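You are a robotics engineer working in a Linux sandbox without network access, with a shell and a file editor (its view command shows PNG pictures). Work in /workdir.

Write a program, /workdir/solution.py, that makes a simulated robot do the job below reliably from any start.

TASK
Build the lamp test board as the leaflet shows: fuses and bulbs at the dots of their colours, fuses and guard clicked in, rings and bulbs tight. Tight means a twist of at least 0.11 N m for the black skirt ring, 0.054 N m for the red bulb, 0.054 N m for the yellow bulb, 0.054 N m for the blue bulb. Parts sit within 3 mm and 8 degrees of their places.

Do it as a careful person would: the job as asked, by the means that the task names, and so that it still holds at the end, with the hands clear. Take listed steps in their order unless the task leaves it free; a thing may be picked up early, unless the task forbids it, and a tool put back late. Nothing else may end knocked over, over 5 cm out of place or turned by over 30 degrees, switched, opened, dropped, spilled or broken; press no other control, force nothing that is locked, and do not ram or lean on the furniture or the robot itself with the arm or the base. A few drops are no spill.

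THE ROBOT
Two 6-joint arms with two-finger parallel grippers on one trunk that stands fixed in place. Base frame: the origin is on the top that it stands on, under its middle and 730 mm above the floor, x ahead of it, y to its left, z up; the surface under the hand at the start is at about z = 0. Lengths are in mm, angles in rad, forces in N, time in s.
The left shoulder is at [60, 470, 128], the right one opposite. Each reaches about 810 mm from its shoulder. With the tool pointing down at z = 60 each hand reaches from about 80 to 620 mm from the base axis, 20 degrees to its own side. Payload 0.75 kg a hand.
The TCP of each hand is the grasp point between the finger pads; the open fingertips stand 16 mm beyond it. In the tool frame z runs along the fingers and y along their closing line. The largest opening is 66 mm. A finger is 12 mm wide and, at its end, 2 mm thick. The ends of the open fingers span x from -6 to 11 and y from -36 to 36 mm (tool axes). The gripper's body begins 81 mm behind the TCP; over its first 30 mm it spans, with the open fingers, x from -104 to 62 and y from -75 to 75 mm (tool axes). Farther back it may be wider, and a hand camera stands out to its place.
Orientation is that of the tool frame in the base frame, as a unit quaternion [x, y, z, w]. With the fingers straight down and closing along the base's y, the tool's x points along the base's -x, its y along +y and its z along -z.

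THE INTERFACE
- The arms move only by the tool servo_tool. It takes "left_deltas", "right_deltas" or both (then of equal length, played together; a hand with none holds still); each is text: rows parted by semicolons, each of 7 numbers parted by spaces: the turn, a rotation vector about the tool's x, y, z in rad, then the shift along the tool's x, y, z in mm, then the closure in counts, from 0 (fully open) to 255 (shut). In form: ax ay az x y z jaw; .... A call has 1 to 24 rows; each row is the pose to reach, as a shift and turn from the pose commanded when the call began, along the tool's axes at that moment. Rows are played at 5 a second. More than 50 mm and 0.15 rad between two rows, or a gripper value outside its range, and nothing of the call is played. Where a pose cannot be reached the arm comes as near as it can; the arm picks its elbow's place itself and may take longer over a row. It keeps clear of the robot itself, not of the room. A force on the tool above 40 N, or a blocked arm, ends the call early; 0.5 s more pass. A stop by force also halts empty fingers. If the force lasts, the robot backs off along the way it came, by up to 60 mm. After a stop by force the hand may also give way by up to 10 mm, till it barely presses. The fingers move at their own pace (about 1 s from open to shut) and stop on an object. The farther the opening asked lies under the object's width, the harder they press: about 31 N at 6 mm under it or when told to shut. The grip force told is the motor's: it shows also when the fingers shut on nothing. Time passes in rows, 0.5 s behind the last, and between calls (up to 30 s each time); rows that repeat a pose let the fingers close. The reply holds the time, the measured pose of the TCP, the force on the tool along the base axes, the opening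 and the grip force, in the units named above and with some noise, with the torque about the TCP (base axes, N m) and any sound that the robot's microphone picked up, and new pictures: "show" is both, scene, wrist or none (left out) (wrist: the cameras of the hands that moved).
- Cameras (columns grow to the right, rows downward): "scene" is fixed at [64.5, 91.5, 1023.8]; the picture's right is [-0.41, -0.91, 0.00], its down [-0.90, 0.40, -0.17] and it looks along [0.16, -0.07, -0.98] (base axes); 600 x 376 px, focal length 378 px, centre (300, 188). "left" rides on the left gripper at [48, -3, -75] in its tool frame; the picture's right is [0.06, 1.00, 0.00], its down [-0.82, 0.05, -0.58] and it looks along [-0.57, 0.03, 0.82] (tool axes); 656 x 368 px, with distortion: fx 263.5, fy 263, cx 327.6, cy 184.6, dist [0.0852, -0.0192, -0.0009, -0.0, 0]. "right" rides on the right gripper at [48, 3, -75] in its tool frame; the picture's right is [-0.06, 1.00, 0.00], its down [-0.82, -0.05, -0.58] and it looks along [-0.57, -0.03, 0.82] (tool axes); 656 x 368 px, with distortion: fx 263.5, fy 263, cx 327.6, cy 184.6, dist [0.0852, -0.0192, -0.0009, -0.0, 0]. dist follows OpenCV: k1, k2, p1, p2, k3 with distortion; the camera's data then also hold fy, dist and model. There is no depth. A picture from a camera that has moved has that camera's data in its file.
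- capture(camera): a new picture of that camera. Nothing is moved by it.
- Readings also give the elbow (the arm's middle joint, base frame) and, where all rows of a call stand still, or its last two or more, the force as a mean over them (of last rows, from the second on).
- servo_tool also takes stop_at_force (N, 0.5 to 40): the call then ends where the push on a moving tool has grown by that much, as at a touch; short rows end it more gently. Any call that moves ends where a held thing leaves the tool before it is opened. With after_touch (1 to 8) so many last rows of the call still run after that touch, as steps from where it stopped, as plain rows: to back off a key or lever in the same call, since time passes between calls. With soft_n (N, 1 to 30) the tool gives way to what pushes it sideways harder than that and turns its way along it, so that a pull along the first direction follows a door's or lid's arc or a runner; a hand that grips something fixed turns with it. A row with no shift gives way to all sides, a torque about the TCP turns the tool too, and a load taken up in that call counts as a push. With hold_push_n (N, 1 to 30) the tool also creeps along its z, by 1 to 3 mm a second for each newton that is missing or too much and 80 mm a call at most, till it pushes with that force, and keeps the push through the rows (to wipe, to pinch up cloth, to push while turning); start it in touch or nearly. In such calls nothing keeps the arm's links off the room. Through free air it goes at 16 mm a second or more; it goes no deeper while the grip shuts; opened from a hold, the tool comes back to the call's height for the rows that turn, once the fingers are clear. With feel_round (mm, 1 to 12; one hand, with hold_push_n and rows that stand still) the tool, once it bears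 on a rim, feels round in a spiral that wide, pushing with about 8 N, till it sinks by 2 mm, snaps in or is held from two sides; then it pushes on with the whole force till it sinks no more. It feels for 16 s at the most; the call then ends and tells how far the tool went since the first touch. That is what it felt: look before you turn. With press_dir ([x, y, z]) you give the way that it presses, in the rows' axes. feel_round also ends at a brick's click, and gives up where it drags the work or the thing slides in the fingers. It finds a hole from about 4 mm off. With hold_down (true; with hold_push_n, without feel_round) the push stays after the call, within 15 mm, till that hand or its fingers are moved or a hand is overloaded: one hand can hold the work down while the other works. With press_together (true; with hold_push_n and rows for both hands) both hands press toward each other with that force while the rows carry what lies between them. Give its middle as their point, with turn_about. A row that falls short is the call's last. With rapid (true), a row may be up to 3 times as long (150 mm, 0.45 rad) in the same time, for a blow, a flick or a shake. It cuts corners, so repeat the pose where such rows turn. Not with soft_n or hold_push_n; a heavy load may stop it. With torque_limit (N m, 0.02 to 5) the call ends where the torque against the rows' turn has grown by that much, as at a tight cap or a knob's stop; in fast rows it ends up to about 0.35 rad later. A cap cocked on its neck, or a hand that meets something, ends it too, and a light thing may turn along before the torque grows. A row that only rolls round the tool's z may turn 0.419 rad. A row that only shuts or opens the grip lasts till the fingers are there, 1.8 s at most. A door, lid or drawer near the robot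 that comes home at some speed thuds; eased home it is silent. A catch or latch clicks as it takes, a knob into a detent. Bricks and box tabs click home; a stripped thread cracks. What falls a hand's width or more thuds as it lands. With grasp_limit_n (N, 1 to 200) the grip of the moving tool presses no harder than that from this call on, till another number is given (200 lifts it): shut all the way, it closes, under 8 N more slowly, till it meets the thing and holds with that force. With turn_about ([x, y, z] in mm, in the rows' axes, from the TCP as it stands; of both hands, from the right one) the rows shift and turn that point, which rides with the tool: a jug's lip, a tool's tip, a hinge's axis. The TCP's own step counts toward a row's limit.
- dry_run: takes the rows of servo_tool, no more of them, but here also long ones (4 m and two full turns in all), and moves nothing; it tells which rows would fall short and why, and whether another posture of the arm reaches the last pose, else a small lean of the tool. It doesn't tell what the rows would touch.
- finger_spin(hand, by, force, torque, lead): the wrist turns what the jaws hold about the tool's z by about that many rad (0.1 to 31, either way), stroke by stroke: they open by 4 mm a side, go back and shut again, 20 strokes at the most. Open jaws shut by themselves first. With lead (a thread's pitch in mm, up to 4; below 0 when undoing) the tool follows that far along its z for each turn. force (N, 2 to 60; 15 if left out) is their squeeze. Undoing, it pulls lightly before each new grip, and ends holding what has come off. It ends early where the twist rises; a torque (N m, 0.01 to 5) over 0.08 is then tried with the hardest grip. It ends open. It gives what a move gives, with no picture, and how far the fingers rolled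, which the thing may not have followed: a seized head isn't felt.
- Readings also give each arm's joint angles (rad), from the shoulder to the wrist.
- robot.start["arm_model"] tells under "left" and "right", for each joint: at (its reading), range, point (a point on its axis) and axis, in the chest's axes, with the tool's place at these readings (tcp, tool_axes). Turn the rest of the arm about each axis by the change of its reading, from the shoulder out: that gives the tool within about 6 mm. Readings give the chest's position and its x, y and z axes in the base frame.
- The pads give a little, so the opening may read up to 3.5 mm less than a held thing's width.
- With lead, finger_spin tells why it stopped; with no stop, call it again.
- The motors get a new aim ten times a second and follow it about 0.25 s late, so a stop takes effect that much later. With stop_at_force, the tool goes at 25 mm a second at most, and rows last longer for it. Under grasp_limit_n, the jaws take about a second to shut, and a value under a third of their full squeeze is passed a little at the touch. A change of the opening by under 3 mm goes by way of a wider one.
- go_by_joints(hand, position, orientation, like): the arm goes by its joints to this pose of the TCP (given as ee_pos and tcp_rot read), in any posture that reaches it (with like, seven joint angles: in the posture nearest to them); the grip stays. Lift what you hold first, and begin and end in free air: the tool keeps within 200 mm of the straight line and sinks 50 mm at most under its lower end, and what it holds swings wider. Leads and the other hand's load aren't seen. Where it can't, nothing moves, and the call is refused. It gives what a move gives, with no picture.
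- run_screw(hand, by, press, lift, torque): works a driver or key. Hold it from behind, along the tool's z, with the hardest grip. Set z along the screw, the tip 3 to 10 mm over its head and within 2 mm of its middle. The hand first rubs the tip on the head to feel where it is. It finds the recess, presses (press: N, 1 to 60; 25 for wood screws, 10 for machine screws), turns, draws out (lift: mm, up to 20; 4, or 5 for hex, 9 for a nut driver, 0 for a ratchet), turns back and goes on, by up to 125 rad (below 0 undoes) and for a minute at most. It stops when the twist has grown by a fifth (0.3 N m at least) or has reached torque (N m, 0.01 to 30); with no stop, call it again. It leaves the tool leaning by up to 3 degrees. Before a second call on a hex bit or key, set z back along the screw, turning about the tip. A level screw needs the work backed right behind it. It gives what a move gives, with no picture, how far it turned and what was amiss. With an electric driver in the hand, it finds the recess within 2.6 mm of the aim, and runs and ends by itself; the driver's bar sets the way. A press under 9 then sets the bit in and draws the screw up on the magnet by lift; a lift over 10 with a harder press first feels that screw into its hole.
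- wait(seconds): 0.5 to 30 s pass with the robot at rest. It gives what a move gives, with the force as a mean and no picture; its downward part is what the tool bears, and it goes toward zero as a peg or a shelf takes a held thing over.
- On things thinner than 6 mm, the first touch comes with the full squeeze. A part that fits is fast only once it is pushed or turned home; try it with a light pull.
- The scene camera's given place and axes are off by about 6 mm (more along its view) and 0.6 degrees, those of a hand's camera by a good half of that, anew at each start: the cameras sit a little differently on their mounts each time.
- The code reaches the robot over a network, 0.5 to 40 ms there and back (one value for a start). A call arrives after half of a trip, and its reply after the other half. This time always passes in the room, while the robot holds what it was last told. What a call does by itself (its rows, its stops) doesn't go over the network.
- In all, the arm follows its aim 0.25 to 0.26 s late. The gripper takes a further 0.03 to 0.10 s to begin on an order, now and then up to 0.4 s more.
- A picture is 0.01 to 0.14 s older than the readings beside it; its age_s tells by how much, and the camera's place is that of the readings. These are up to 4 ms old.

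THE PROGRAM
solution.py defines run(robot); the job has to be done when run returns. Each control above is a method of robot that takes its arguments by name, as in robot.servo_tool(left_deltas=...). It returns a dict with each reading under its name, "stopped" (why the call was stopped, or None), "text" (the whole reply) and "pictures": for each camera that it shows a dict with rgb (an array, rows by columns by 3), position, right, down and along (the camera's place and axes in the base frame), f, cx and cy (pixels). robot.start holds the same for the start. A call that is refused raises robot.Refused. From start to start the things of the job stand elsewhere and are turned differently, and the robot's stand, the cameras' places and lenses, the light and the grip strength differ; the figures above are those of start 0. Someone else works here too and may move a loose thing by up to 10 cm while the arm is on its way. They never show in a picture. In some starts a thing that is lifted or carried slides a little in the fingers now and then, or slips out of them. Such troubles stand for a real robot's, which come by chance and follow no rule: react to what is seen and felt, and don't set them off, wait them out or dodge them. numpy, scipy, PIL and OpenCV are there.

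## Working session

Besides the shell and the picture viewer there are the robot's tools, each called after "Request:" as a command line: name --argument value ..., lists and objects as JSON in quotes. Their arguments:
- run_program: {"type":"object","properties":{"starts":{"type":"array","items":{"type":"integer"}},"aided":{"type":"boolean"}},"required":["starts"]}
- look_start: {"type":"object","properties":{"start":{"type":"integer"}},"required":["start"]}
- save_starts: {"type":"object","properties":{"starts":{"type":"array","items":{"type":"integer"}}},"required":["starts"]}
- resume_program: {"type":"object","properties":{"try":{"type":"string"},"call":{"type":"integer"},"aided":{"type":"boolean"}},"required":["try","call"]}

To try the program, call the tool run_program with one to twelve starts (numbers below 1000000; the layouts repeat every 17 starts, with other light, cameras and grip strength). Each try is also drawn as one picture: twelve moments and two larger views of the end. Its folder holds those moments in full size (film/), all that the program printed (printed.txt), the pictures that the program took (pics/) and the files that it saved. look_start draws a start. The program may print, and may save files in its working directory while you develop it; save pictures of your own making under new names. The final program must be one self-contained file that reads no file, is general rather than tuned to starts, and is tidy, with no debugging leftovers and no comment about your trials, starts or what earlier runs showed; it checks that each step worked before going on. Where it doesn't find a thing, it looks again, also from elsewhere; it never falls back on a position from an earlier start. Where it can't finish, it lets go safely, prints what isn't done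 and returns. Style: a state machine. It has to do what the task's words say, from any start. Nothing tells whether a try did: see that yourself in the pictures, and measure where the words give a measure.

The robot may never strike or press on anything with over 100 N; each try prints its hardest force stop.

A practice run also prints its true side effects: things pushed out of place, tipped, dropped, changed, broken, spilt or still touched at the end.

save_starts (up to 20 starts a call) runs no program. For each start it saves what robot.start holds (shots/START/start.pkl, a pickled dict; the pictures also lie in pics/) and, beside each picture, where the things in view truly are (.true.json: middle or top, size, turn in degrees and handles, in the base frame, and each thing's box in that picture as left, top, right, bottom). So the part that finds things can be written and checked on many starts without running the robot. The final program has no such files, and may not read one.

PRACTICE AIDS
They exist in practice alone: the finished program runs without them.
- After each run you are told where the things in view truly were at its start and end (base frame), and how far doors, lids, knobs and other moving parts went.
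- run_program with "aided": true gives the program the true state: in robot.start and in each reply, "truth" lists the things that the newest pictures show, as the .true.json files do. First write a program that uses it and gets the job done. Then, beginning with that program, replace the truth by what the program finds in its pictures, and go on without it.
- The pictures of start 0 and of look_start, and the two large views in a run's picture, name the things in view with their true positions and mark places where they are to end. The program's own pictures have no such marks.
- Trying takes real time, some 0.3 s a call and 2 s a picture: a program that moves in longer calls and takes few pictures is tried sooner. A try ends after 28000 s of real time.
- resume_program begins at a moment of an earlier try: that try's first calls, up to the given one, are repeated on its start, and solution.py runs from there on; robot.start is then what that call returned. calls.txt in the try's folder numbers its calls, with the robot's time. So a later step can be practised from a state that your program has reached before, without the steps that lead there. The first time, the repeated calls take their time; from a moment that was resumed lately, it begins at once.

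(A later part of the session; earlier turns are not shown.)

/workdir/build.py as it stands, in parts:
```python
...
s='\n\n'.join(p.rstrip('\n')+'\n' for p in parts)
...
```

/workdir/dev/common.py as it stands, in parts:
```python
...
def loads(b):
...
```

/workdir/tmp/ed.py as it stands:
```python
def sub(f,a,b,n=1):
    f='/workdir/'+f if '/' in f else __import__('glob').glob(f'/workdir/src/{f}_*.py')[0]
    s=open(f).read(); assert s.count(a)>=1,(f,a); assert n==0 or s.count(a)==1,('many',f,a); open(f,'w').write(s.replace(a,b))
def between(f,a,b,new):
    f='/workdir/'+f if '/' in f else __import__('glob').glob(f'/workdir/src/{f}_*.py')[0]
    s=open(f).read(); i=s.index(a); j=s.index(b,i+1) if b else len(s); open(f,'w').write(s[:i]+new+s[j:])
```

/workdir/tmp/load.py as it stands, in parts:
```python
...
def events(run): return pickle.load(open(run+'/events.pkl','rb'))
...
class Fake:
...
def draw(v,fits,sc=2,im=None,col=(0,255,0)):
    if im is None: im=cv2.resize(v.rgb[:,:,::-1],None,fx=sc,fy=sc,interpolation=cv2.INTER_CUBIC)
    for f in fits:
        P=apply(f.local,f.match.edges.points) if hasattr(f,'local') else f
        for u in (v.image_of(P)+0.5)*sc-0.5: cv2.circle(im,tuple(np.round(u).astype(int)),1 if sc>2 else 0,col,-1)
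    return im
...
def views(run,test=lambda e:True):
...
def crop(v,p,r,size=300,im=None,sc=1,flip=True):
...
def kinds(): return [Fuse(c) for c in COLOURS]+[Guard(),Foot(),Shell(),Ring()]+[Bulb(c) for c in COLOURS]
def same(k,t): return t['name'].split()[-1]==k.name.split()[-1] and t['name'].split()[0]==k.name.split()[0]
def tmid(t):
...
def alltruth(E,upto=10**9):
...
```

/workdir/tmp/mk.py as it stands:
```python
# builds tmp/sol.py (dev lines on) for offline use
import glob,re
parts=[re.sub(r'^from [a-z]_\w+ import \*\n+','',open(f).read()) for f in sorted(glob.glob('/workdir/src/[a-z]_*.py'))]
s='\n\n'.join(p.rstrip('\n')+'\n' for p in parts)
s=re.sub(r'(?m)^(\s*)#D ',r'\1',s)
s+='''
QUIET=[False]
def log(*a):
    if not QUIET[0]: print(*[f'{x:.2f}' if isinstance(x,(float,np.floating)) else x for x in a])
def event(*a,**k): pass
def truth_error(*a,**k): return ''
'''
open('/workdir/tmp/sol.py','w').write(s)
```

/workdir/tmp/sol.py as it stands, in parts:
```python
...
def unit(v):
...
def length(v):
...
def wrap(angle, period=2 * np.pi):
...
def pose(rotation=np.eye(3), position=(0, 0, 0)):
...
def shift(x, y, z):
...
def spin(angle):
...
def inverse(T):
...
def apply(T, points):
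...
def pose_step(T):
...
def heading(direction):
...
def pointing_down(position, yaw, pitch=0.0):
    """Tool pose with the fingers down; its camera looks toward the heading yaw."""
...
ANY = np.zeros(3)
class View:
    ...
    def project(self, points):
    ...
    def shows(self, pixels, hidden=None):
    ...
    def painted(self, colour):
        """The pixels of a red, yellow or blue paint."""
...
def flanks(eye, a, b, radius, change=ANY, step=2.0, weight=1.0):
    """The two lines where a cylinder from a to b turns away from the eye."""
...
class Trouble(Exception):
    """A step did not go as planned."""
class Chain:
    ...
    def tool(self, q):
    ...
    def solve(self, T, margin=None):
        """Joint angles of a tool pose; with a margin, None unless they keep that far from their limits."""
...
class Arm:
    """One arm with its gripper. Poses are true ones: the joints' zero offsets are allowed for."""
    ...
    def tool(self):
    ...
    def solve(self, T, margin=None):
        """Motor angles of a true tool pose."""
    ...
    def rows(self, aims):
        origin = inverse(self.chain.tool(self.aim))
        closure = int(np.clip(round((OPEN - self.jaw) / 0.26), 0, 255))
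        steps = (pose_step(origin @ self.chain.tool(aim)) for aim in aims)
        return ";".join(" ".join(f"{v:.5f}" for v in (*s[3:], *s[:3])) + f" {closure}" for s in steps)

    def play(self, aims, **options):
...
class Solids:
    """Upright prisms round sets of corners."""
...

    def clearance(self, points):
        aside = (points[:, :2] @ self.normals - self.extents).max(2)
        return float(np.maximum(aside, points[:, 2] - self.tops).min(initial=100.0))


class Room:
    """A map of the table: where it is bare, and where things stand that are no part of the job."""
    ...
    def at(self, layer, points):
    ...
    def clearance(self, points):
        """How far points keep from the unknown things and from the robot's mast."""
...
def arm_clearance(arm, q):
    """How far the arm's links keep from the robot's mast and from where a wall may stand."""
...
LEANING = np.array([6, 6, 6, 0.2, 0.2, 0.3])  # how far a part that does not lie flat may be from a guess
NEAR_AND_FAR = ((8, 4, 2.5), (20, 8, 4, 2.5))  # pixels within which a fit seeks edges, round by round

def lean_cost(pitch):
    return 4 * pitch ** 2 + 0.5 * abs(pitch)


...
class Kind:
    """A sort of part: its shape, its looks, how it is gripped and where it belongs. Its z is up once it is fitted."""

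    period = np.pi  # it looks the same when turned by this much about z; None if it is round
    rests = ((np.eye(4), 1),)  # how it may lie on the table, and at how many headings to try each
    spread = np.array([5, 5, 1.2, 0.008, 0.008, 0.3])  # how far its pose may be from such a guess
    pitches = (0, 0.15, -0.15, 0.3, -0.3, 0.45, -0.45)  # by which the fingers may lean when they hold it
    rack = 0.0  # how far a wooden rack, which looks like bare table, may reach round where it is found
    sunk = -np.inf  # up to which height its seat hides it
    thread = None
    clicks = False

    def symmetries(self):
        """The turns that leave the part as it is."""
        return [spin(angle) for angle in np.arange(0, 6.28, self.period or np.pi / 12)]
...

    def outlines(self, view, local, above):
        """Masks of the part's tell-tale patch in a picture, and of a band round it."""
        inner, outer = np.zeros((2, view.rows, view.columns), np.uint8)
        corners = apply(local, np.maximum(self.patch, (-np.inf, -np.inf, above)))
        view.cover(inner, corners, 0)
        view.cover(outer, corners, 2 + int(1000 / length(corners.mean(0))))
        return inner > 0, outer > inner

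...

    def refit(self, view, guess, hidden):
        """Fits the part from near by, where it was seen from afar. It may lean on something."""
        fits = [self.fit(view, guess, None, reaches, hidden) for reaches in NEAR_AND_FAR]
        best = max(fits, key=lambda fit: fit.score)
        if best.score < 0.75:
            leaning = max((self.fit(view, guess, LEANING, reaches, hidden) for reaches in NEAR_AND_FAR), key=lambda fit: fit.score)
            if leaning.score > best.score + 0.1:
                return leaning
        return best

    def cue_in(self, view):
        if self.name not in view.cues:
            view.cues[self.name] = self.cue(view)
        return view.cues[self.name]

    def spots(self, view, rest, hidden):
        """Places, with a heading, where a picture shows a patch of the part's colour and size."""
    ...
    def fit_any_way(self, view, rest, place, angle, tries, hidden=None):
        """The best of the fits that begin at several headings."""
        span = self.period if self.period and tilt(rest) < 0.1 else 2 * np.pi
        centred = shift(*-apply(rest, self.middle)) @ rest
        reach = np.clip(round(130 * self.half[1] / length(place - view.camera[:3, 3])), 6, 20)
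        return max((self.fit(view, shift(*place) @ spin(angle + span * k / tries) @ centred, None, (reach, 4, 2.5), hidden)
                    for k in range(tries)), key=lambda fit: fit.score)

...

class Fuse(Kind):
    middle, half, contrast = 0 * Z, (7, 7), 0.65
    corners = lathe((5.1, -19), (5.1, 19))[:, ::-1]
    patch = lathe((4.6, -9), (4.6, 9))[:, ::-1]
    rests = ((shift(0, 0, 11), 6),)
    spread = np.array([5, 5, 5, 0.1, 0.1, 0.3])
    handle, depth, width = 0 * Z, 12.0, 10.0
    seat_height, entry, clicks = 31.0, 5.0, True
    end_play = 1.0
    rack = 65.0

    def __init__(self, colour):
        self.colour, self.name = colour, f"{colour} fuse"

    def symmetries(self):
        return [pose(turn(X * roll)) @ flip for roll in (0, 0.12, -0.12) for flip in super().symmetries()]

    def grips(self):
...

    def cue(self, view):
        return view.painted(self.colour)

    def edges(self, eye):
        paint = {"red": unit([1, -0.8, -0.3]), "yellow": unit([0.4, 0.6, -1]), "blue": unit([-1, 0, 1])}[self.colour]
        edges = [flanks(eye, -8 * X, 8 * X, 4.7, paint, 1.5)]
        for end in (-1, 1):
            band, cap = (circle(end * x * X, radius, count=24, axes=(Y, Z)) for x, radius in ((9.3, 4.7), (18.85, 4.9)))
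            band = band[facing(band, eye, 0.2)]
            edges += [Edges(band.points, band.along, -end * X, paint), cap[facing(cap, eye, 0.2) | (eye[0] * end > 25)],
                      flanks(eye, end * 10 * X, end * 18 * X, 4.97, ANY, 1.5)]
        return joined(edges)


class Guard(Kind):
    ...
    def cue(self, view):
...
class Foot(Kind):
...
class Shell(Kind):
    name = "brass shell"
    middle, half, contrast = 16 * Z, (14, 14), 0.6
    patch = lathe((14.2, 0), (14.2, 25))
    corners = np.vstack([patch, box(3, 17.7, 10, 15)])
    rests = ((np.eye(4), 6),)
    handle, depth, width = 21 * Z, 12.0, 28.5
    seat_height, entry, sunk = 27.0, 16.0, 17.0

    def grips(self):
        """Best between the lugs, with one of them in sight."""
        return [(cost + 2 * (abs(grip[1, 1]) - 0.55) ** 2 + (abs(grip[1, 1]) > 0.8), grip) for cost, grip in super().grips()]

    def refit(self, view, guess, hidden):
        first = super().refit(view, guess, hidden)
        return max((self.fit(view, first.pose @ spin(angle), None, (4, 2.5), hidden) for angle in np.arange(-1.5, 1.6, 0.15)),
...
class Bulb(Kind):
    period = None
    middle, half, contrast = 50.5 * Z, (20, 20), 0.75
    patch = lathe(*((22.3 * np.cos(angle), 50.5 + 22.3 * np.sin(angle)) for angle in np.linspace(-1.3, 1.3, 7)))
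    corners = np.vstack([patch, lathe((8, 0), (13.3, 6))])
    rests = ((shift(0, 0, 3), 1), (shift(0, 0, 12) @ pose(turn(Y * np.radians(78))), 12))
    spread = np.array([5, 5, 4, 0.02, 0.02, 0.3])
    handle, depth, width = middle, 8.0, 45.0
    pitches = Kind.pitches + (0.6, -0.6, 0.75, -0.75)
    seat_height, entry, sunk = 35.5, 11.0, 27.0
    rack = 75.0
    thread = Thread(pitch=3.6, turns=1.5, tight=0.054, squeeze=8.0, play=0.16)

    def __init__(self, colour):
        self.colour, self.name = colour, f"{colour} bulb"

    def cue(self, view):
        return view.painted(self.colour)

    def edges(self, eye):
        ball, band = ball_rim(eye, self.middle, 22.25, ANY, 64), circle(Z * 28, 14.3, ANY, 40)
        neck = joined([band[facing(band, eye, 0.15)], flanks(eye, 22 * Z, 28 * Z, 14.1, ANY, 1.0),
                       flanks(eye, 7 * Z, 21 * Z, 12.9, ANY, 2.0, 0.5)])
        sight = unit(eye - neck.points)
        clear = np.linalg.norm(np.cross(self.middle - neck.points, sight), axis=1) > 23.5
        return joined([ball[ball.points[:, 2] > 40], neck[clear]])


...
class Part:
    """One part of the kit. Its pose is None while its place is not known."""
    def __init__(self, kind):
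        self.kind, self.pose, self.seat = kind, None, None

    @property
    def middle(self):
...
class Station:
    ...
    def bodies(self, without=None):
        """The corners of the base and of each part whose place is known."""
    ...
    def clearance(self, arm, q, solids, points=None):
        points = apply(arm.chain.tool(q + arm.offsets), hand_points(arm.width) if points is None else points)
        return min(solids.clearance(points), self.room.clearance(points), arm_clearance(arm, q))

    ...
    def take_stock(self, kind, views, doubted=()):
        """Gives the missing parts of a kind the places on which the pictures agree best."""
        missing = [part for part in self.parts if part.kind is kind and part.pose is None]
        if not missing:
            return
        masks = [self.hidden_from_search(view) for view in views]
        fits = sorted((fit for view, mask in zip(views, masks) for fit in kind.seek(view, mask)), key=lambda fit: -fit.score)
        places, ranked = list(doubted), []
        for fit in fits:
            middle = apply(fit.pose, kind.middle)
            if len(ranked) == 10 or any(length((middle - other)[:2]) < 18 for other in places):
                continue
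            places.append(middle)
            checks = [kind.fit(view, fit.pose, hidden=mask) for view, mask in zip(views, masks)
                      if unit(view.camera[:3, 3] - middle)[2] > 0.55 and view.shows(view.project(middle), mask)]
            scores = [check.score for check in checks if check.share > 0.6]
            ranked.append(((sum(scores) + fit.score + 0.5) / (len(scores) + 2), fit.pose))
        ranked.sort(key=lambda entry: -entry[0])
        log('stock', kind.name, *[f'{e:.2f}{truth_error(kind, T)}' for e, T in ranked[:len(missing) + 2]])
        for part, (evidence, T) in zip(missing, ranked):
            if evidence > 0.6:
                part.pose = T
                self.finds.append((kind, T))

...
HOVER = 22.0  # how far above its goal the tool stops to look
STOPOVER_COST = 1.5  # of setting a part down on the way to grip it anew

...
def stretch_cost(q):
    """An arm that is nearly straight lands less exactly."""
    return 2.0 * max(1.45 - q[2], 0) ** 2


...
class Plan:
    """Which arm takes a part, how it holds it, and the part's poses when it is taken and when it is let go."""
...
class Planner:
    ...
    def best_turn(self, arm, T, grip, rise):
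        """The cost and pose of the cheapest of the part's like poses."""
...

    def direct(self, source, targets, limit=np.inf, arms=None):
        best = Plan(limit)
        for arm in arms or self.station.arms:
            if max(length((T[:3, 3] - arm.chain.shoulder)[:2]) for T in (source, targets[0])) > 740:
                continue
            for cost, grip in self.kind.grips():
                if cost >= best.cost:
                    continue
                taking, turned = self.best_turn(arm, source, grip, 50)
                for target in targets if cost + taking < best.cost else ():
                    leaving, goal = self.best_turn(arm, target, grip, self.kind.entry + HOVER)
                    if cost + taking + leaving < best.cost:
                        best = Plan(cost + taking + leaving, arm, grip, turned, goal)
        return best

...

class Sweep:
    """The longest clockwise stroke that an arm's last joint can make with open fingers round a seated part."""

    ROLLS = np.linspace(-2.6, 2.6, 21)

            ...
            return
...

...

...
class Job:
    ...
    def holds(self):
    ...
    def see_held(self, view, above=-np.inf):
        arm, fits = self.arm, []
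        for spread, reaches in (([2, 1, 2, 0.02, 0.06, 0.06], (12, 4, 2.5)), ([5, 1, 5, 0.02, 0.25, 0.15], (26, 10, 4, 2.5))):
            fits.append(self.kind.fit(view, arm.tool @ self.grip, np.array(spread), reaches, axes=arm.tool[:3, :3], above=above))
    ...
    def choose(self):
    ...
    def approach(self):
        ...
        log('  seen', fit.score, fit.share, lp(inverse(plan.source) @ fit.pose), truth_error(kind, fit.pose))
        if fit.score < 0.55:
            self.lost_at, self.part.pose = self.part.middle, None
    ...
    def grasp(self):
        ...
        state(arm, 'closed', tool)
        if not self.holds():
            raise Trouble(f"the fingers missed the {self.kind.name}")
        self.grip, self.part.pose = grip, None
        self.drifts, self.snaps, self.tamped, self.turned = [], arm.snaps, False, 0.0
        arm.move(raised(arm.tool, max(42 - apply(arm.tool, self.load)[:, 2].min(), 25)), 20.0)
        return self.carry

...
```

View /workdir/tmp/a.png

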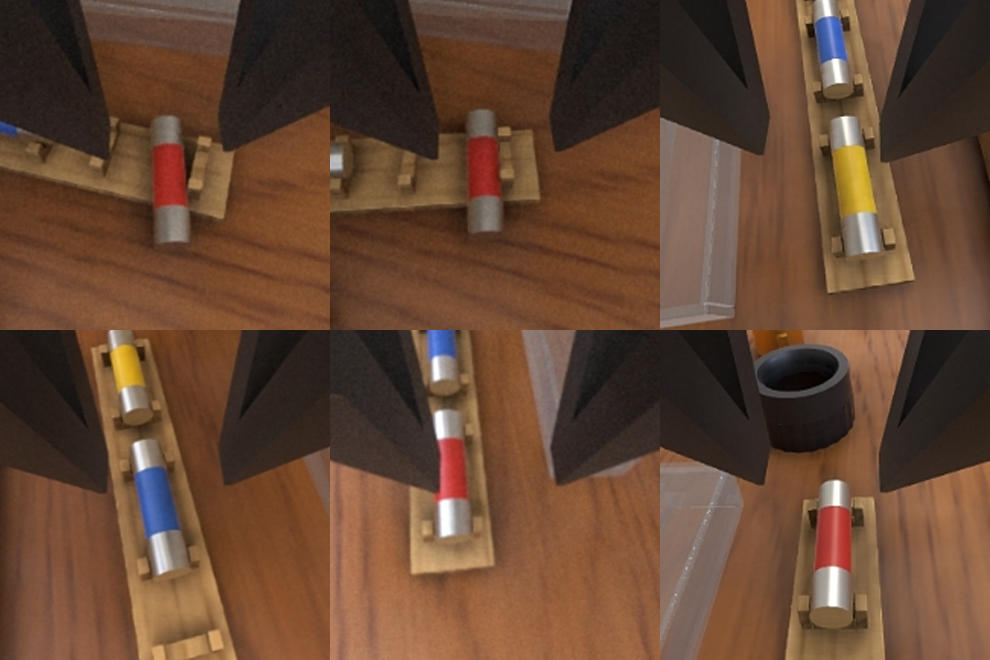

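```bash
cd /workdir
cat > tmp/e2.py <<'E'
from ed import *
between('g','    def refit(self, view, guess, hidden):\n        """','    def cue_in(','''    def polish(self, view, fit, hidden, spread=None):
        """The best of the fits that begin turned, nearer and farther than this one."""
        for starts in ([(angle, 0) for angle in self.swings], [(0, share) for share in (-0.04, 0, 0.04)]):
            middle = apply(fit.pose, self.middle)
            sight = middle - view.camera[:3, 3]
            guesses = [shift(*middle + share * sight * self.floats) @ spin(angle) @ shift(*-middle) @ fit.pose for angle, share in starts]
            fit = best_of([fit] + [self.fit(view, guess, spread, (5, 2.5), hidden) for guess in guesses])
        return fit

    def refit(self, view, guess, hidden):
        """Fits the part from near by, where it was seen from afar. It may lean on something."""
        middle = apply(guess, self.middle)
        first = best_of(self.fit(view, guess, None, reaches, hidden) for reaches in NEAR_AND_FAR)
        best = best_of([self.polish(view, first, hidden)] + self.seek(view, hidden, middle))
        if best.score < 0.8:
            first = best_of(self.fit(view, T, LEANING, reaches, hidden) for T in (guess, best.pose) for reaches in NEAR_AND_FAR)
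            leaning = self.polish(view, first, hidden, LEANING)
            if leaning.score > best.score + 0.1:
                return leaning
        return best

''')
between('g','    def refit(self, view, guess, hidden):\n        first = super()','    def cue(self, view):\n        golden','')
sub('g','''    rests = ((np.eye(4), 6),)
''','''    rests = ((np.eye(4), 6),)
    swings = np.arange(-1.5, 1.6, 0.15)
''')
sub('g','''    pitches = (0, 0.15''','''    swings = (-0.24, -0.12, 0.12, 0.24)  # turns by which a fit may be stuck beside the true heading
    floats = False  # whether it is found at any height, as on a rack
    pitches = (0, 0.15''')
sub('g','    rack = 65.0','    rack, floats = 65.0, True')
sub('g','    rack = 75.0','    rack, floats = 75.0, True')
sub('g','''def lean_cost(''','''def best_of(fits):
    return max(fits, key=lambda fit: fit.score)


def lean_cost(''')
between('g','        return max((self.fit(view, shift(*place)','class Fuse(','''        return best_of(self.fit(view, shift(*place) @ spin(angle + span * k / tries) @ centred, None, (reach, 4, 2.5), hidden)
                       for k in range(tries))

    def seek(self, view, hidden, near=None):
        """Fits of all that looks like this part in a picture, or near a place in it."""
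        fits = [self.fit_any_way(view, rest, place, angle, tries, hidden) for rest, tries in self.rests
                for place, angle in self.spots(view, rest, hidden) if near is None or length((place - near)[:2]) < 30]
        fits = [self.polish(view, fit, hidden) for fit in fits if fit.score > 0.4 and fit.share > 0.5]
        return [fit for fit in fits if fit.score > 0.5 and fit.share > 0.5]


''')
sub('g','rests = ((shift(0, 0, 11), 6),)','rests = ((shift(0, 0, 11), 10),)')
E
cd tmp && python3 e2.py && cd .. && cat > tmp/rf.py <<'E'
from load import *
import time
rng=np.random.default_rng(1); K=kinds(); seen=set()
for run in sorted(glob.glob('runs/018*')+glob.glob('runs/013*')):
    for v in views(run,lambda e:e['board'] is not None and 20<e['width']<65 and e['tool'][2,3]<140):
        for t in v.e['truth']:
            for k in K:
                if not same(k,t) or abs(v.e['width']-k.width-17)>2 or (sys.argv[1] not in k.name): continue
                m=tmid(t); l=apply(inverse(v.e['tool']),m)
                if length(l[:2])>25 or (run,k.name) in seen: continue
                seen.add((run,k.name)); out=''; t0=time.time(); F=[]
                for i in range(4):
                    z=t['foot_top_z'][0] if not isinstance(k,Fuse) else 11+rng.normal()*2
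                    g=shift(*(m[:2]+rng.normal(size=2)*6),z)@spin(np.radians(t['yaw']+rng.normal()*(10 if k.name!='clear guard' else 1.5)))
                    F.append(k.refit(v,g,v.hidden))
                b=best_of(F)
                print(run[5:],k.name,f"{(time.time()-t0)/4:.1f}s z{b.pose[2,3]:.1f}/{t['centre'][2]:.0f}",*[f"{f.score:.2f}/{length(f.pose[:3,3]-b.pose[:3,3]):.1f}/{wrap(np.degrees(heading(f.pose[:3,0]))-t['yaw'],180) if k.period else 0:.0f}" for f in F])
E
python3 tmp/rf.py ' '
```

```text
013_start13 yellow fuse 0.2s z3.5/5 0.92/0.0/0 0.86/2.7/0 0.87/2.7/0 0.87/2.7/0
013_start13 blue fuse 0.2s z13.6/14 0.86/1.4/2 0.87/0.0/-0 0.86/1.4/2 0.86/1.4/2
013_start13 red fuse 0.2s z14.9/14 0.88/0.1/0 0.88/0.1/0 0.90/0.0/0 0.90/0.0/0
013_start3 yellow fuse 0.2s z10.0/14 0.80/4.0/1 0.80/4.3/1 0.80/3.9/-1 0.86/0.0/-0
013_start3 blue fuse 0.2s z12.1/14 0.94/0.0/1 0.94/0.0/1 0.94/0.0/1 0.94/0.0/1
013_start3 red fuse 0.2s z15.6/14 0.94/0.2/-0 0.95/0.0/-0 0.95/0.0/-0 0.94/0.2/-0
013_start3 clear guard 0.2s z0.1/11 1.00/0.0/-0 1.00/0.1/-0 1.00/0.1/-0 1.00/0.2/-0
013_start3 cream foot 0.2s z0.1/12 0.94/0.0/0 0.94/0.0/0 0.94/0.0/0 0.94/0.0/0
013_start3 brass shell 0.5s z-0.3/13 0.90/0.0/-0 0.90/0.0/-0 0.90/0.0/-0 0.90/0.0/-0
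013_start3 black ring 0.1s z-0.4/14 0.90/0.0/0 0.90/0.1/0 0.90/0.1/0 0.90/0.1/0
013_start4 blue fuse 0.2s z14.8/14 0.84/0.0/1 0.76/7.6/4 0.83/0.0/0 0.84/0.0/1
013_start4 yellow fuse 0.2s z13.9/14 0.88/0.0/-0 0.88/0.0/-0 0.88/0.0/-0 0.88/0.0/-0
013_start4 red fuse 0.2s z13.3/14 0.89/0.0/2 0.89/0.0/2 0.89/1.5/-3 0.89/1.3/-3
013_start4 clear guard 0.2s z-0.3/11 0.99/0.1/-0 0.99/0.1/-0 0.99/0.0/-0 0.99/0.0/-0
013_start4 cream foot 0.2s z-1.0/12 0.96/0.0/-0 0.96/0.0/-0 0.96/0.0/-0 0.96/0.0/-0
013_start4 brass shell 0.6s z0.3/13 0.88/0.0/11 0.88/0.0/11 0.88/0.0/11 0.88/0.0/11
013_start4 black ring 0.1s z1.6/14 0.93/0.0/0 0.93/0.0/0 0.93/0.0/0 0.93/0.0/0
018_start34 red fuse 0.2s z8.8/9 0.87/0.0/1 0.87/0.0/1 0.87/0.0/1 0.87/0.2/1
018_start35 yellow fuse 0.2s z12.5/14 0.95/0.0/1 0.95/0.0/1 0.95/0.0/1 0.95/0.0/1
018_start35 blue fuse 0.2s z13.5/14 0.92/0.0/1 0.92/0.0/1 0.92/0.0/1 0.92/0.0/1
018_start35 red fuse 0.2s z13.1/14 0.89/0.0/1 0.89/0.0/1 0.89/0.0/1 0.89/0.0/1
018_start36 blue fuse 0.2s z15.6/14 0.87/0.0/-1 0.86/0.0/-0 0.87/0.1/-0 0.85/2.2/0
018_start39 blue fuse 0.2s z14.0/14 0.85/0.0/-0 0.85/0.0/-0 0.85/0.0/-0 0.85/0.0/-0
018_start39 yellow fuse 0.2s z14.6/14 0.88/0.1/-0 0.88/0.3/-0 0.88/0.3/-0 0.90/0.0/-0
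018_start39 red fuse 0.2s z14.9/14 0.88/0.0/-1 0.87/0.0/-1 0.88/0.0/-1 0.84/0.1/-0
018_start40 yellow fuse 0.3s z6.6/5 0.79/0.0/-1 0.79/0.0/-1 0.79/0.0/-1 0.79/0.0/-1
018_start40 red fuse 0.2s z3.8/5 0.85/0.0/-1 0.85/0.0/-1 0.85/0.0/-1 0.85/0.0/-1
018_start40 blue fuse 0.2s z13.9/14 0.86/0.0/3 0.84/0.7/-2 0.82/7.2/-4 0.82/7.2/-4
018_start40 cream foot 0.3s z1.6/12 0.91/0.0/1 0.92/0.0/1 0.92/0.0/1 0.92/0.0/1
018_start42 red fuse 0.2s z11.8/14 0.84/0.9/3 0.84/0.9/3 0.84/0.9/3 0.85/0.0/-1
018_start42 blue fuse 0.2s z13.3/14 0.84/0.0/1 0.82/0.1/1 0.83/0.0/1 0.82/0.1/1
018_start42 yellow fuse 0.2s z10.0/14 0.87/0.0/-0 0.84/3.1/-0 0.85/3.0/-0 0.84/3.0/-0
018_start46 red fuse 0.2s z10.6/14 0.88/0.0/3 0.84/6.5/1 0.84/6.5/1 0.84/6.5/1
```

```bash
cd /workdir && cat > tmp/x.py <<'E'
from load import *
import os
if os.path.exists('tmp/a.png'): os.remove('tmp/a.png')
K=kinds(); ims=[]
for run,name in (('013_start3','yellow'),('013_start4','blue'),('018_start40','blue'),('018_start42','yellow'),('018_start42','red'),('018_start40','yellow')):
    k=Fuse(name)
    for v in views('runs/'+run,lambda e:e['board'] is not None and 25<e['width']<29):
        t=[t for t in v.e['truth'] if same(k,t)]
        if not t or length(apply(inverse(v.e['tool']),t[0]['centre'])[:2])>20: continue
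        t=t[0]; f=k.refit(v,shift(*t['centre'])@spin(np.radians(t['yaw'])),v.hidden); p=f.pose[:3,3]; e=v.camera[:3,3]
        g=shift(*e+(p-e)*(t['centre'][2]-e[2])/(p[2]-e[2]))@spin(np.radians(t['yaw'])); f2=k.fit(v,g,np.array([2,2,.1,.001,.001,.005]),(4,2.5))
        im=draw(v,[f],8,col=(255,0,255)); im=draw(v,[f2],8,im); c=crop(v,p,20,500,im,8); ims.append(c[:,150:350]); print(f'{f.score:.2f} {f2.score:.2f}',end=' | '); break
cv2.imwrite('tmp/a.png',np.hstack(ims))
E
sed -i 's/1 if sc>2 else 0,col/(sc>2)+(sc>6)*2,col/' tmp/load.py; python3 tmp/x.py
```

```text
0.80 0.76 | 0.84 0.84 | 0.83 0.77 | 0.86 0.85 | 0.84 0.72 | 0.79 0.80 | 
```

View /workdir/tmp/a.png

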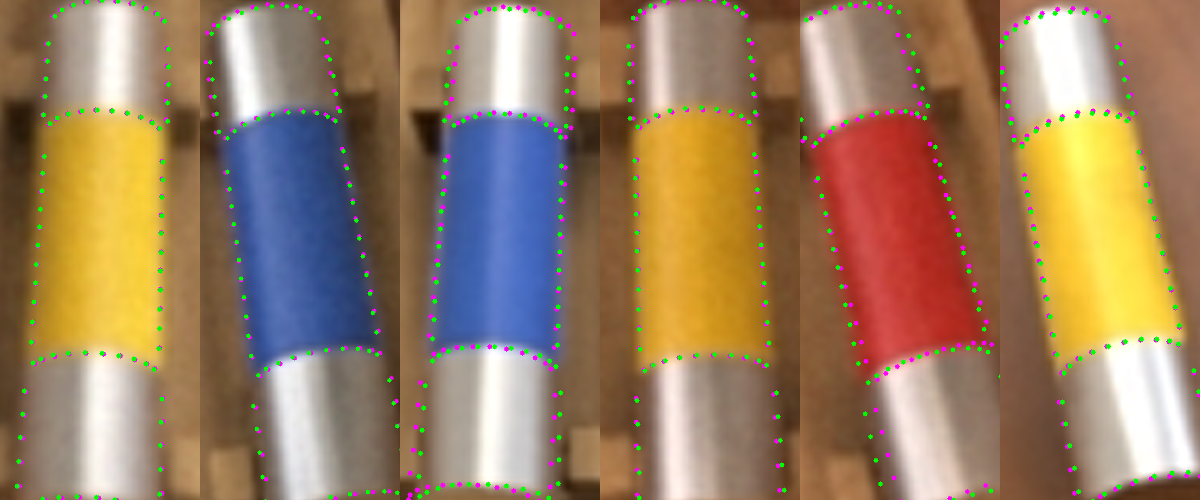

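```bash
cd /workdir && cat > tmp/e2.py <<'E'
from ed import *
sub('g','spread = np.array([5, 5, 5, 0.1, 0.1, 0.3])','spread = np.array([5, 5, 5, 0.012, 0.012, 0.3])')
sub('g','flanks(eye, -8 * X, 8 * X, 4.7, paint, 1.5)','flanks(eye, -8.5 * X, 8.5 * X, 4.85, paint, 1.2)')
sub('g','((9.3, 4.7), (18.85, 4.9))','((9.3, 4.85), (18.85, 4.9))')
sub('g','4.97, ANY, 1.5)]','4.97, ANY, 1.5, 0.35)]')
E
cd tmp && python3 e2.py && cd .. && python3 tmp/rf.py fuse | cut -c4-
```

```text
_start13 yellow fuse 0.2s z5.2/5 0.88/0.1/0 0.88/0.1/0 0.89/0.0/0 0.89/0.0/0
_start13 blue fuse 0.2s z14.5/14 0.92/0.0/-0 0.92/0.0/-0 0.92/0.0/-0 0.92/0.0/-0
_start13 red fuse 0.2s z14.4/14 0.93/0.0/0 0.93/0.1/0 0.93/0.1/0 0.93/0.1/0
_start3 yellow fuse 0.2s z13.3/14 0.86/0.0/-0 0.86/0.0/-0 0.86/0.0/-0 0.86/0.0/-0
_start3 blue fuse 0.2s z15.0/14 0.95/0.0/0 0.95/0.1/-0 0.95/0.0/0 0.95/0.0/0
_start3 red fuse 0.2s z14.9/14 0.96/0.1/-0 0.96/0.1/-0 0.96/0.0/-0 0.96/0.0/-0
_start4 blue fuse 0.2s z14.5/14 0.92/0.0/0 0.92/0.0/0 0.92/0.0/0 0.92/0.0/0
_start4 yellow fuse 0.2s z13.6/14 0.92/0.0/-1 0.92/0.0/-1 0.91/0.1/-1 0.92/0.1/-1
_start4 red fuse 0.2s z13.1/14 0.92/0.1/2 0.92/0.0/2 0.91/0.6/-1 0.91/0.6/-1
_start34 red fuse 0.2s z8.6/9 0.91/0.0/1 0.91/0.0/1 0.91/0.0/1 0.91/0.0/1
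_start35 yellow fuse 0.2s z12.9/14 0.91/0.0/1 0.91/0.0/1 0.91/0.0/1 0.91/0.0/1
_start35 blue fuse 0.2s z12.9/14 0.97/0.0/1 0.97/0.0/1 0.97/0.0/1 0.97/0.0/1
_start35 red fuse 0.2s z12.8/14 0.95/0.0/1 0.95/0.0/1 0.95/0.0/1 0.95/0.0/1
_start36 blue fuse 0.2s z15.1/14 0.90/0.1/-0 0.91/0.0/-0 0.91/0.0/-0 0.91/0.0/-0
_start39 blue fuse 0.2s z13.9/14 0.92/0.0/-0 0.91/0.2/-0 0.91/0.2/-0 0.92/0.0/-0
_start39 yellow fuse 0.2s z14.4/14 0.92/0.0/-0 0.92/0.0/-0 0.92/0.0/-0 0.92/0.0/-0
_start39 red fuse 0.2s z14.3/14 0.91/0.0/-0 0.91/0.0/-0 0.91/0.0/-0 0.91/0.0/-0
_start40 yellow fuse 0.2s z6.0/5 0.88/0.2/-0 0.88/0.2/-0 0.88/0.2/-0 0.88/0.0/-0
_start40 red fuse 0.2s z5.6/5 0.90/0.0/-0 0.90/0.0/0 0.90/0.0/0 0.90/0.0/0
_start40 blue fuse 0.2s z14.3/14 0.91/0.0/-0 0.91/0.0/-0 0.90/0.0/-0 0.88/0.1/-0
_start42 red fuse 0.2s z13.2/14 0.82/0.1/0 0.82/0.1/0 0.82/0.0/0 0.82/0.1/0
_start42 blue fuse 0.2s z12.9/14 0.91/0.0/-0 0.91/0.0/-0 0.91/0.0/-0 0.91/0.0/-0
_start42 yellow fuse 0.2s z12.7/14 0.92/0.0/-0 0.92/0.0/-0 0.92/0.0/-0 0.92/0.0/-0
_start46 red fuse 0.2s z16.4/14 0.86/0.1/1 0.86/0.1/1 0.87/0.0/1 0.86/0.1/1
```

```bash
cd /workdir && cat > tmp/e2.py <<'E'
from ed import *
sub('c','''        steps = (pose_step(origin @ self.chain.tool(aim)) for aim in aims)
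        return ";".join(" ".join(f"{v:.5f}" for v in (*s[3:], *s[:3])) + f" {closure}" for s in steps)
''','''        rows, last = [], np.zeros(3)
        for aim in aims:
            step = pose_step(origin @ self.chain.tool(aim))
            last = min(step[3:], step[3:] - 2 * np.pi * unit(step[3:]), key=lambda vector: length(vector - last))
            rows.append(" ".join(f"{v:.5f}" for v in (*last, *step[:3])) + f" {closure}")
        return ";".join(rows)
''')
sub('g','''    swings = (-0.24''','''    held_spread = np.array([2, 1, 2, 0.02, 0.06, 0.06])  # the same in the fingers, in the tool's axes
    swings = (-0.24''')
sub('g','''0.012, 0.012, 0.3])
''','''0.012, 0.012, 0.3])
    held_spread = np.array([2, 1, 1.5, 0.02, 0.02, 0.06])
''')
sub('j','(([2, 1, 2, 0.02, 0.06, 0.06], (12, 4, 2.5))','((self.kind.held_spread, (12, 4, 2.5))')
sub('g','''    def outlines(''','''    def end_grips(self):
        """Ways to draw the part out from where the fingers find no room at its middle."""
        return []

    def outlines(''')
sub('g','''    def cue(self, view):
        return view.painted(self.colour)

    def edges(self, eye):
        paint''','''    def end_grips(self):
        return [(lean_cost(pitch), self.grip(0, pitch, 18.5)) for pitch in self.pitches[:3]]

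    def cue(self, view):
        return view.painted(self.colour)

    def edges(self, eye):
        paint''')
sub('h','''        self.kind, self.pose, self.seat = kind, None, None
''','''        self.kind, self.pose, self.seat = kind, None, None
        self.wedged = False  # the fingers caught something else along with it
''')
sub('h','''            ranked.append(((sum(scores) + fit.score + 0.5) / (len(scores) + 2), fit.pose))''',
'''            remote = np.clip(max(middle[0] - 560, abs(middle[1]) - 450) / 1000, 0, 0.1)
            ranked.append(((sum(scores) + fit.score + 0.5) / (len(scores) + 2) - remote, fit.pose))''')
sub('j','''        if not self.holds():
            raise Trouble(f"the fingers missed the {self.kind.name}")
        self.grip, self.part.pose = grip, None
''','''        if not self.holds():
            self.part.wedged = arm.width > self.kind.width and bool(self.kind.end_grips())
            self.barred.append((arm, tool))
            raise Trouble(f"the fingers missed the {self.kind.name}")
        self.grip, self.part.pose, self.part.wedged = grip, None, False
''')
sub('j','if fit.score < 0.55:','if fit.score < 0.7 - 0.01 * self.seat.tries:')
between('i','    def direct(','class Sweep','''    def direct(self, source, targets, grips, limit=np.inf):
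        """The cheapest plan, if one costs less than the limit, that takes the part from a pose to one of these."""
        best = Plan(limit)
        for arm in self.station.arms:
            if max(length((T[:3, 3] - arm.chain.shoulder)[:2]) for T in (source, targets[0])) > 740:
                continue
            for cost, grip in grips:
                if cost >= best.cost:
                    continue
                taking, turned = self.best_turn(arm, source, grip, 50)
                for target in targets if cost + taking < best.cost else ():
                    leaving, goal = self.best_turn(arm, target, grip, self.kind.entry + HOVER)
                    if cost + taking + leaving < best.cost:
                        best = Plan(cost + taking + leaving, arm, grip, turned, goal)
        return best

    def stopovers(self):
        """Bare places on the table for the part, the handiest first."""
        room, size = self.station.room, np.linalg.norm(self.kind.corners[:, :2], axis=1).max()
        places = room.places[::2, ::2][room.bare[::2, ::2] > size]
        free = np.minimum(Solids(self.station.bodies(self.part)).clearances(places), room.at(room.bare, places))
        for kind, T in self.station.finds:
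            if kind.rack:
                free = np.minimum(free, np.linalg.norm(places - T[:3, 3], axis=1) - kind.rack)
        spans = np.array([np.linalg.norm((places - arm.chain.shoulder)[:, :2], axis=1) for arm in self.station.arms])
        first, second = (spans[int(T[1, 3] < 0)] for T in (self.part.pose, self.target))
        costs = (np.maximum(first - 520, 0) + np.maximum(second - 520, 0) + 3 * np.maximum(260 - spans.min(0), 0)
                 + 5 * np.maximum(size + 25 - free, 0) + 2 * np.maximum(150 - np.hypot(*places[:, :2].T), 0)
                 + 0.1 * np.linalg.norm(places - self.target[:3, 3], axis=1))
        costs[(free < size + 4) | (first > 680) | (second > 680)] = np.inf
        chosen = []
        while len(chosen) < 4 and costs.min(initial=np.inf) < np.inf:
            chosen.append(places[costs.argmin()])
            costs[np.linalg.norm(places - chosen[-1], axis=1) < 50] = np.inf
        return chosen

    def plan(self):
        kind, source, grips = self.kind, self.part.pose, self.kind.grips()
        best = Plan() if self.part.wedged else self.direct(source, [self.target], grips)
        for place in self.stopovers() if best.cost > STOPOVER_COST + 0.2 else ():
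            spots = [shift(*place[:2], -kind.corners[:, 2].min()) @ spin(angle) for angle in np.arange(0, kind.period or 0.1, np.pi / 3)]
            there = self.direct(source, spots, kind.end_grips() if self.part.wedged else grips, best.cost - STOPOVER_COST)
            if there.arm is not None:
                onward = self.direct(there.target, [self.target], grips, best.cost - STOPOVER_COST - there.cost)
                if onward.arm is not None:
                    there.cost, there.final = there.cost + STOPOVER_COST + onward.cost, False
                    best = there
        return best


''')
sub('i','return 2.0 * max(1.45 - q[2], 0) ** 2','return 2 * max(1.4 - q[2], 0) ** 2 + 12 * max(0.95 - q[2], 0) ** 2')
sub('i','STOPOVER_COST = 1.5','STOPOVER_COST = 1.2')
sub('f','''    def clearance(self, points):
        aside = (points[:, :2] @ self.normals - self.extents).max(2)
        return float(np.maximum(aside, points[:, 2] - self.tops).min(initial=100.0))
''','''    def clearances(self, points):
        aside = (points[:, :2] @ self.normals - self.extents).max(2)
        return np.maximum(aside, points[:, 2] - self.tops).min(0, initial=100.0)
''')
sub('h','solids.clearance(points),','solids.clearances(points).min(),')
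E
cd tmp && python3 e2.py && cd .. && python3 build.py common && cat > tmp/pl.py <<'E'
# offline planner test: teleports parts through the whole job from each run's first 'choose' state
import sys,glob,os,zlib,time,re; os.makedirs('tmp/w',exist_ok=True); R=[os.path.abspath(r) for a in sys.argv[1:] for r in sorted(glob.glob(f'runs/{a}'))]
sys.path[:0]=['/workdir','/workdir/tmp']; from load import events,alltruth,same; os.chdir('tmp/w'); import solution as s, numpy as np
s.log=lambda *a:None; s.Arm.can_take=lambda self,p:np.ones(len(p),bool)
for r in R:
    f=min(glob.glob(r+'/state_*_choose.pkz'),key=lambda f:int(f.split('_')[-2])); old=s.loads(zlib.decompress(open(f,'rb').read())); job=old; S=job.station; S.room.places=s.Room().places
    T=alltruth(events(r),60); out=''; t0=time.time()
    for p in S.parts:
        for k,v in vars(s.Part(p.kind)).items(): vars(p).setdefault(k,v)
        if p.pose is None: out+=f' MISSING {p.kind.name}'
    while True:
        n=job.choose().__name__
        if n!='approach': out+=' '+n; break
        P=job.plan; out+=f" {job.kind.name.split()[-1][:2]}:{P.arm.name[0]}{P.cost:.1f}"+(f"p{np.arccos(-P.grip[2,2]):.2f}" if P.grip[2,2]>-.99 else '')+('' if P.final else f'@{P.target[0,3]:.0f},{P.target[1,3]:.0f}')
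        job.part.pose=P.target
        if P.final:
            job.part.seat=job.seat; job.seat.done=True
            if job.kind.thread: out+=f'/{max(s.Sweep(S,a,job.part).span for a in S.arms):.0f}'
    print(r[-7:],f'{time.time()-t0:.0f}s',out)
E
python3 tmp/pl.py '018*'
```

```text
2154 lines
start34 6s  fu:r0.0 fu:r0.0 fu:r0.0 gu:r0.1 fo:l0.0 fo:r0.0 fo:l0.4 sh:r0.0 sh:r0.1 sh:r0.7p0.15 ri:r0.0/5 ri:r0.0/5 ri:r0.5p0.15/5 bu:r0.4p0.15/5 bu:l0.5p0.15/5 bu:l1.3@120,-16 bu:r0.0/5 finish
start35 6s  fu:l0.4 fu:l0.8p0.15 fu:r1.4@176,-16 fu:l0.0 gu:r2.1p0.45 fo:l0.0 fo:l0.0 fo:l0.2 sh:l0.1 sh:r0.6p0.15 sh:l1.4p0.30 ri:r0.5p0.15/5 ri:l0.8p0.15/5 ri:r1.2@184,-24 ri:l0.0/5 bu:l0.0/5 bu:l0.1/5 bu:l0.3/5 finish
start36 9s  fu:r0.0 fu:r0.0 fu:r0.3 gu:r0.1 fo:l0.1 fo:l1.1p0.15 fo:l1.2@120,-32 fo:r0.0 sh:r0.0 sh:r0.1 sh:r0.3 ri:r0.0/5 ri:r0.0/5 ri:r0.2/5 bu:r0.4/5 bu:l0.7p0.15/5 bu:l1.3@136,48 bu:r0.1/5 finish
start39 7s  fu:r0.2 fu:r0.6p0.15 fu:r0.7p0.15 gu:r1.3p0.30 fo:l0.0 fo:l0.3 fo:l1.4@192,-40 fo:r0.0 sh:l0.0 sh:r0.1 sh:l0.3 ri:r0.0/5 ri:r0.5p0.15/5 ri:l1.1p0.30/5 bu:l0.1/5 bu:l0.5p0.15/5 bu:l1.3@200,-24 bu:r0.0/5 finish
start40 5s  fu:l0.2 fu:r0.3 fu:l0.4 gu:l0.8p0.15 fo:l0.0 fo:l0.0 fo:l1.5p0.45 sh:r0.1 sh:r1.1p0.30 sh:r1.3@104,48 sh:l0.0 ri:r0.0/5 ri:r0.6p0.15/5 ri:l1.0p0.30/5 bu:l0.0/5 bu:l0.0/5 bu:l0.1/5 finish
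start41 32s  fu:l0.6 fu:r1.3@152,40 fu:l0.0 fu:r1.6@152,40 fu:l0.3p0.15 gu:r2.2@112,-104 gu:l0.9p0.15 fo:l0.0 fo:l0.0 fo:l1.5p0.45 sh:r1.3@152,-16 sh:r1.3@240,16 sh:l0.3 sh:l1.3p0.30 sh:l2.9p0.45 ri:r1.2@168,-16 ri:r1.2@232,16 ri:l0.1/5 ri:r1.2@168,-16 ri:l0.0/5 ri:l1.5p0.45/0 bu:l0.6p0.15/5 bu:l2.4p0.60/0 bu:l2.5p0.60/5 finish
start42 2s  MISSING cream foot fu:r0.0 fu:r0.0 fu:r0.0 gu:r0.2 fo:l0.5 fo:l1.3@136,48 fo:r0.1 search
start46 7s  fu:r0.3 fu:r0.9p0.15 fu:r1.4p0.30 gu:r1.3p0.30 fo:l0.0 fo:l0.0 fo:l0.0 sh:r0.2 sh:r1.3p0.30 sh:r1.6@136,-72 sh:l0.4 ri:r0.1/5 ri:r1.1p0.30/5 ri:r1.5@128,-72 ri:l0.3/5 bu:l0.0/5 bu:l0.2/5 bu:l0.5p0.15/5 finish
```

```bash
cd /workdir && cat > tmp/x.py <<'E'
import sys,glob,os,zlib; R=sorted(glob.glob('/workdir/runs/018*'))
sys.path[:0]=['/workdir','/workdir/tmp']; os.chdir('tmp/w'); import solution as s, numpy as np,cv2
ims=[]
for r in R:
    f=min(glob.glob(r+'/state_*_choose.pkz'),key=lambda f:int(f.split('_')[-2])); S=s.loads(zlib.decompress(open(f,'rb').read())).station
    ys=-720+4*np.flatnonzero((S.room.bare>0).sum(0)>=12); print(r[-2:],ys.min(),ys.max(),end=' | ')
    if r[-2:] in('41','42'):
        m=np.dstack([(S.room.depth<0)*120+(S.room.bare>0)*120]*3).astype(np.uint8)[::-1,::-1]; ims.append(np.hstack([cv2.imread(r+'/pics/000_scene.png'),cv2.resize(m,(560,376))]))
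    if r[-2:]=='41':
        a=S.arms[0]
        for z in (45,60,93,140):
            q=a.solve(s.pointing_down(s.apply(S.board,(-95,24,z)),-1.35)); print(z,q.round(2),550-s.arm_clearance(a,q))
cv2.imwrite('../a.png',np.vstack(ims))
E
rm -f tmp/a.png; python3 tmp/x.py
```

```text
34 -720 588 | 35 -720 716 | 36 -676 716 | 39 -720 676 | 40 -708 680 | 41 -720 628 | 45 [ 1.39 -0.51  2.69 -0.03  0.94  0.06] 614.6810537418743
60 [ 1.39 -0.56  2.66 -0.03  1.02  0.06] 625.9005534350254
93 [ 1.39 -0.63  2.58 -0.03  1.17  0.06] 643.9655542971199
140 [ 1.39 -0.69  2.44 -0.03  1.37  0.06] 657.9597863495683
42 -720 588 | 46 -720 676 | 
```

View /workdir/tmp/a.png

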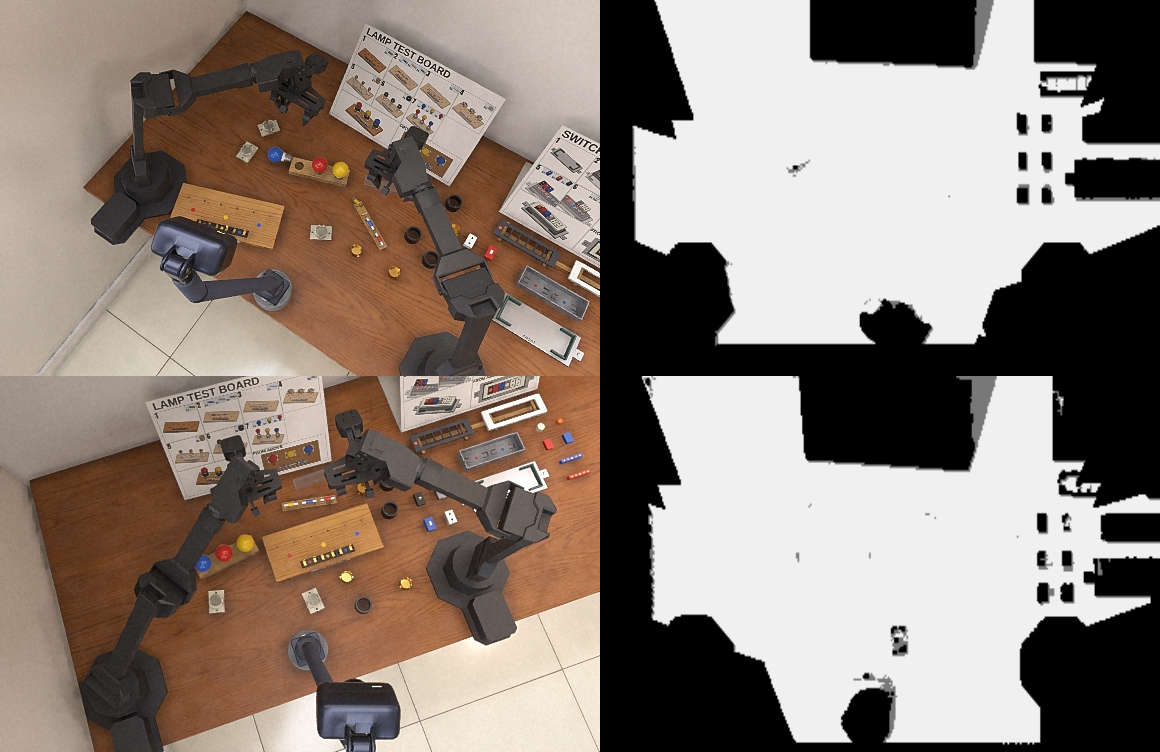

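```bash
cd /workdir
grep -h -B1 -A1 "stopped" runs/005_start{2,8}/log.txt | cut -c1-260 | head; cat > tmp/x.py <<'E'
from load import *
for r in ('005_start2','005_start8'):
    E=events('runs/'+r); a=Arm(Fake('runs/'+r,E),'left')
    for e in E[-4:]:
        if 'q' in e: print(r,e['kind'],e['n'],e['q'],550-arm_clearance(a,e['q']))
    print([ (e['kind'],list(e)) for e in E[-1:]])
v=[v for v in views('runs/018_start42',lambda e:e['pic']<27)]; k=Foot()
for w in v:
    p=np.array([117,-56,0.])
    if w.shows(w.project(p+10*Z)):
        f=k.refit(w,shift(*p)@spin(.087),w.hidden); print(w.e['pic'],f'{f.score:.2f} {f.support:.2f} {f.share:.2f}',unit(w.camera[:3,3]-p)[2].round(2),[round(x.score,2) for x in k.seek(w,w.hidden,p)],end='; ')
E
python3 tmp/x.py; grep "stock cream" runs/018_start42/log.txt
```

```text
[13 p5 18s] [ 0.67 -0.32  1.94  0.11  1.86  0.34]
[16 p6 22s]   > servo_tool the left upper arm leant on something, up to 85 N | hardest press of base, trunk or arm so far: 83 N | stops so far: 1 | stopped in row 6 (left hand): the arm was blocked (upper arm on something outside); the commanded pose is now th
[16 p6 22s] Traceback (most recent call last):
--
  File "solution.py", line 481, in play
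    raise Trouble(f"the {self.name} arm stopped: {reply['stopped']}")
<run_path>.Trouble: the left arm stopped: stopped in row 6 (left hand): the arm was blocked (upper arm on something outside); the commanded pose is now the measured one

--
[13 p5 19s] [ 0.67 -0.32  1.94  0.11  1.86  0.34]
005_start2 play 12 [ 1.39 -0.12  1.72  0.04  1.79  0.18] 505.07094318582017
005_start2 view 13 [ 1.39 -0.12  1.72  0.04  1.79  0.18] 505.07094318582017
005_start2 play 14 [ 0.68 -0.32  1.94  0.11  1.86  0.34] 529.7927790362277
005_start2 view 15 [ 0.68 -0.32  1.94  0.11  1.86  0.34] 529.7927790362277
[('view', ['kind', 'n', 'pic', 'arm', 'q', 'truth', 'mount'])]
005_start8 play 12 [ 1.39 -0.11  1.72  0.04  1.8   0.18] 503.8412280619041
005_start8 view 13 [ 1.39 -0.11  1.72  0.04  1.8   0.18] 503.8412280619041
005_start8 play 14 [ 0.67 -0.32  1.94  0.12  1.85  0.34] 529.6283515135365
005_start8 view 15 [ 0.67 -0.32  1.94  0.12  1.85  0.34] 529.6283515135365
[('view', ['kind', 'n', 'pic', 'arm', 'q', 'truth', 'mount'])]
4 0.72 0.75 1.00 0.75 [0.72]; 9 0.79 0.79 1.00 0.88 [0.79]; 10 0.86 0.92 0.72 0.74 [0.86]; 11 0.69 0.85 0.71 0.8 [0.69]; 15 0.83 0.83 0.88 0.85 [0.6]; 16 0.46 0.78 1.00 0.61 []; 18 0.65 0.79 1.00 0.79 [0.52]; 21 0.81 0.81 1.00 0.9 [0.81]; 24 0.57 0.68 0.52 0.75 []; 25 0.82 0.82 1.00 0.89 [0.82]; [58 p26 111s] stock cream foot 0.82(0,1,1;-0) 0.80(-1,-0,1;-0) 0.59(1,1,1;-1)
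[58 p26 111s] stock cream foot 0.59(1,1,1;-1)
[58 p26 111s] stock cream foot 0.59(1,1,1;-1)
```

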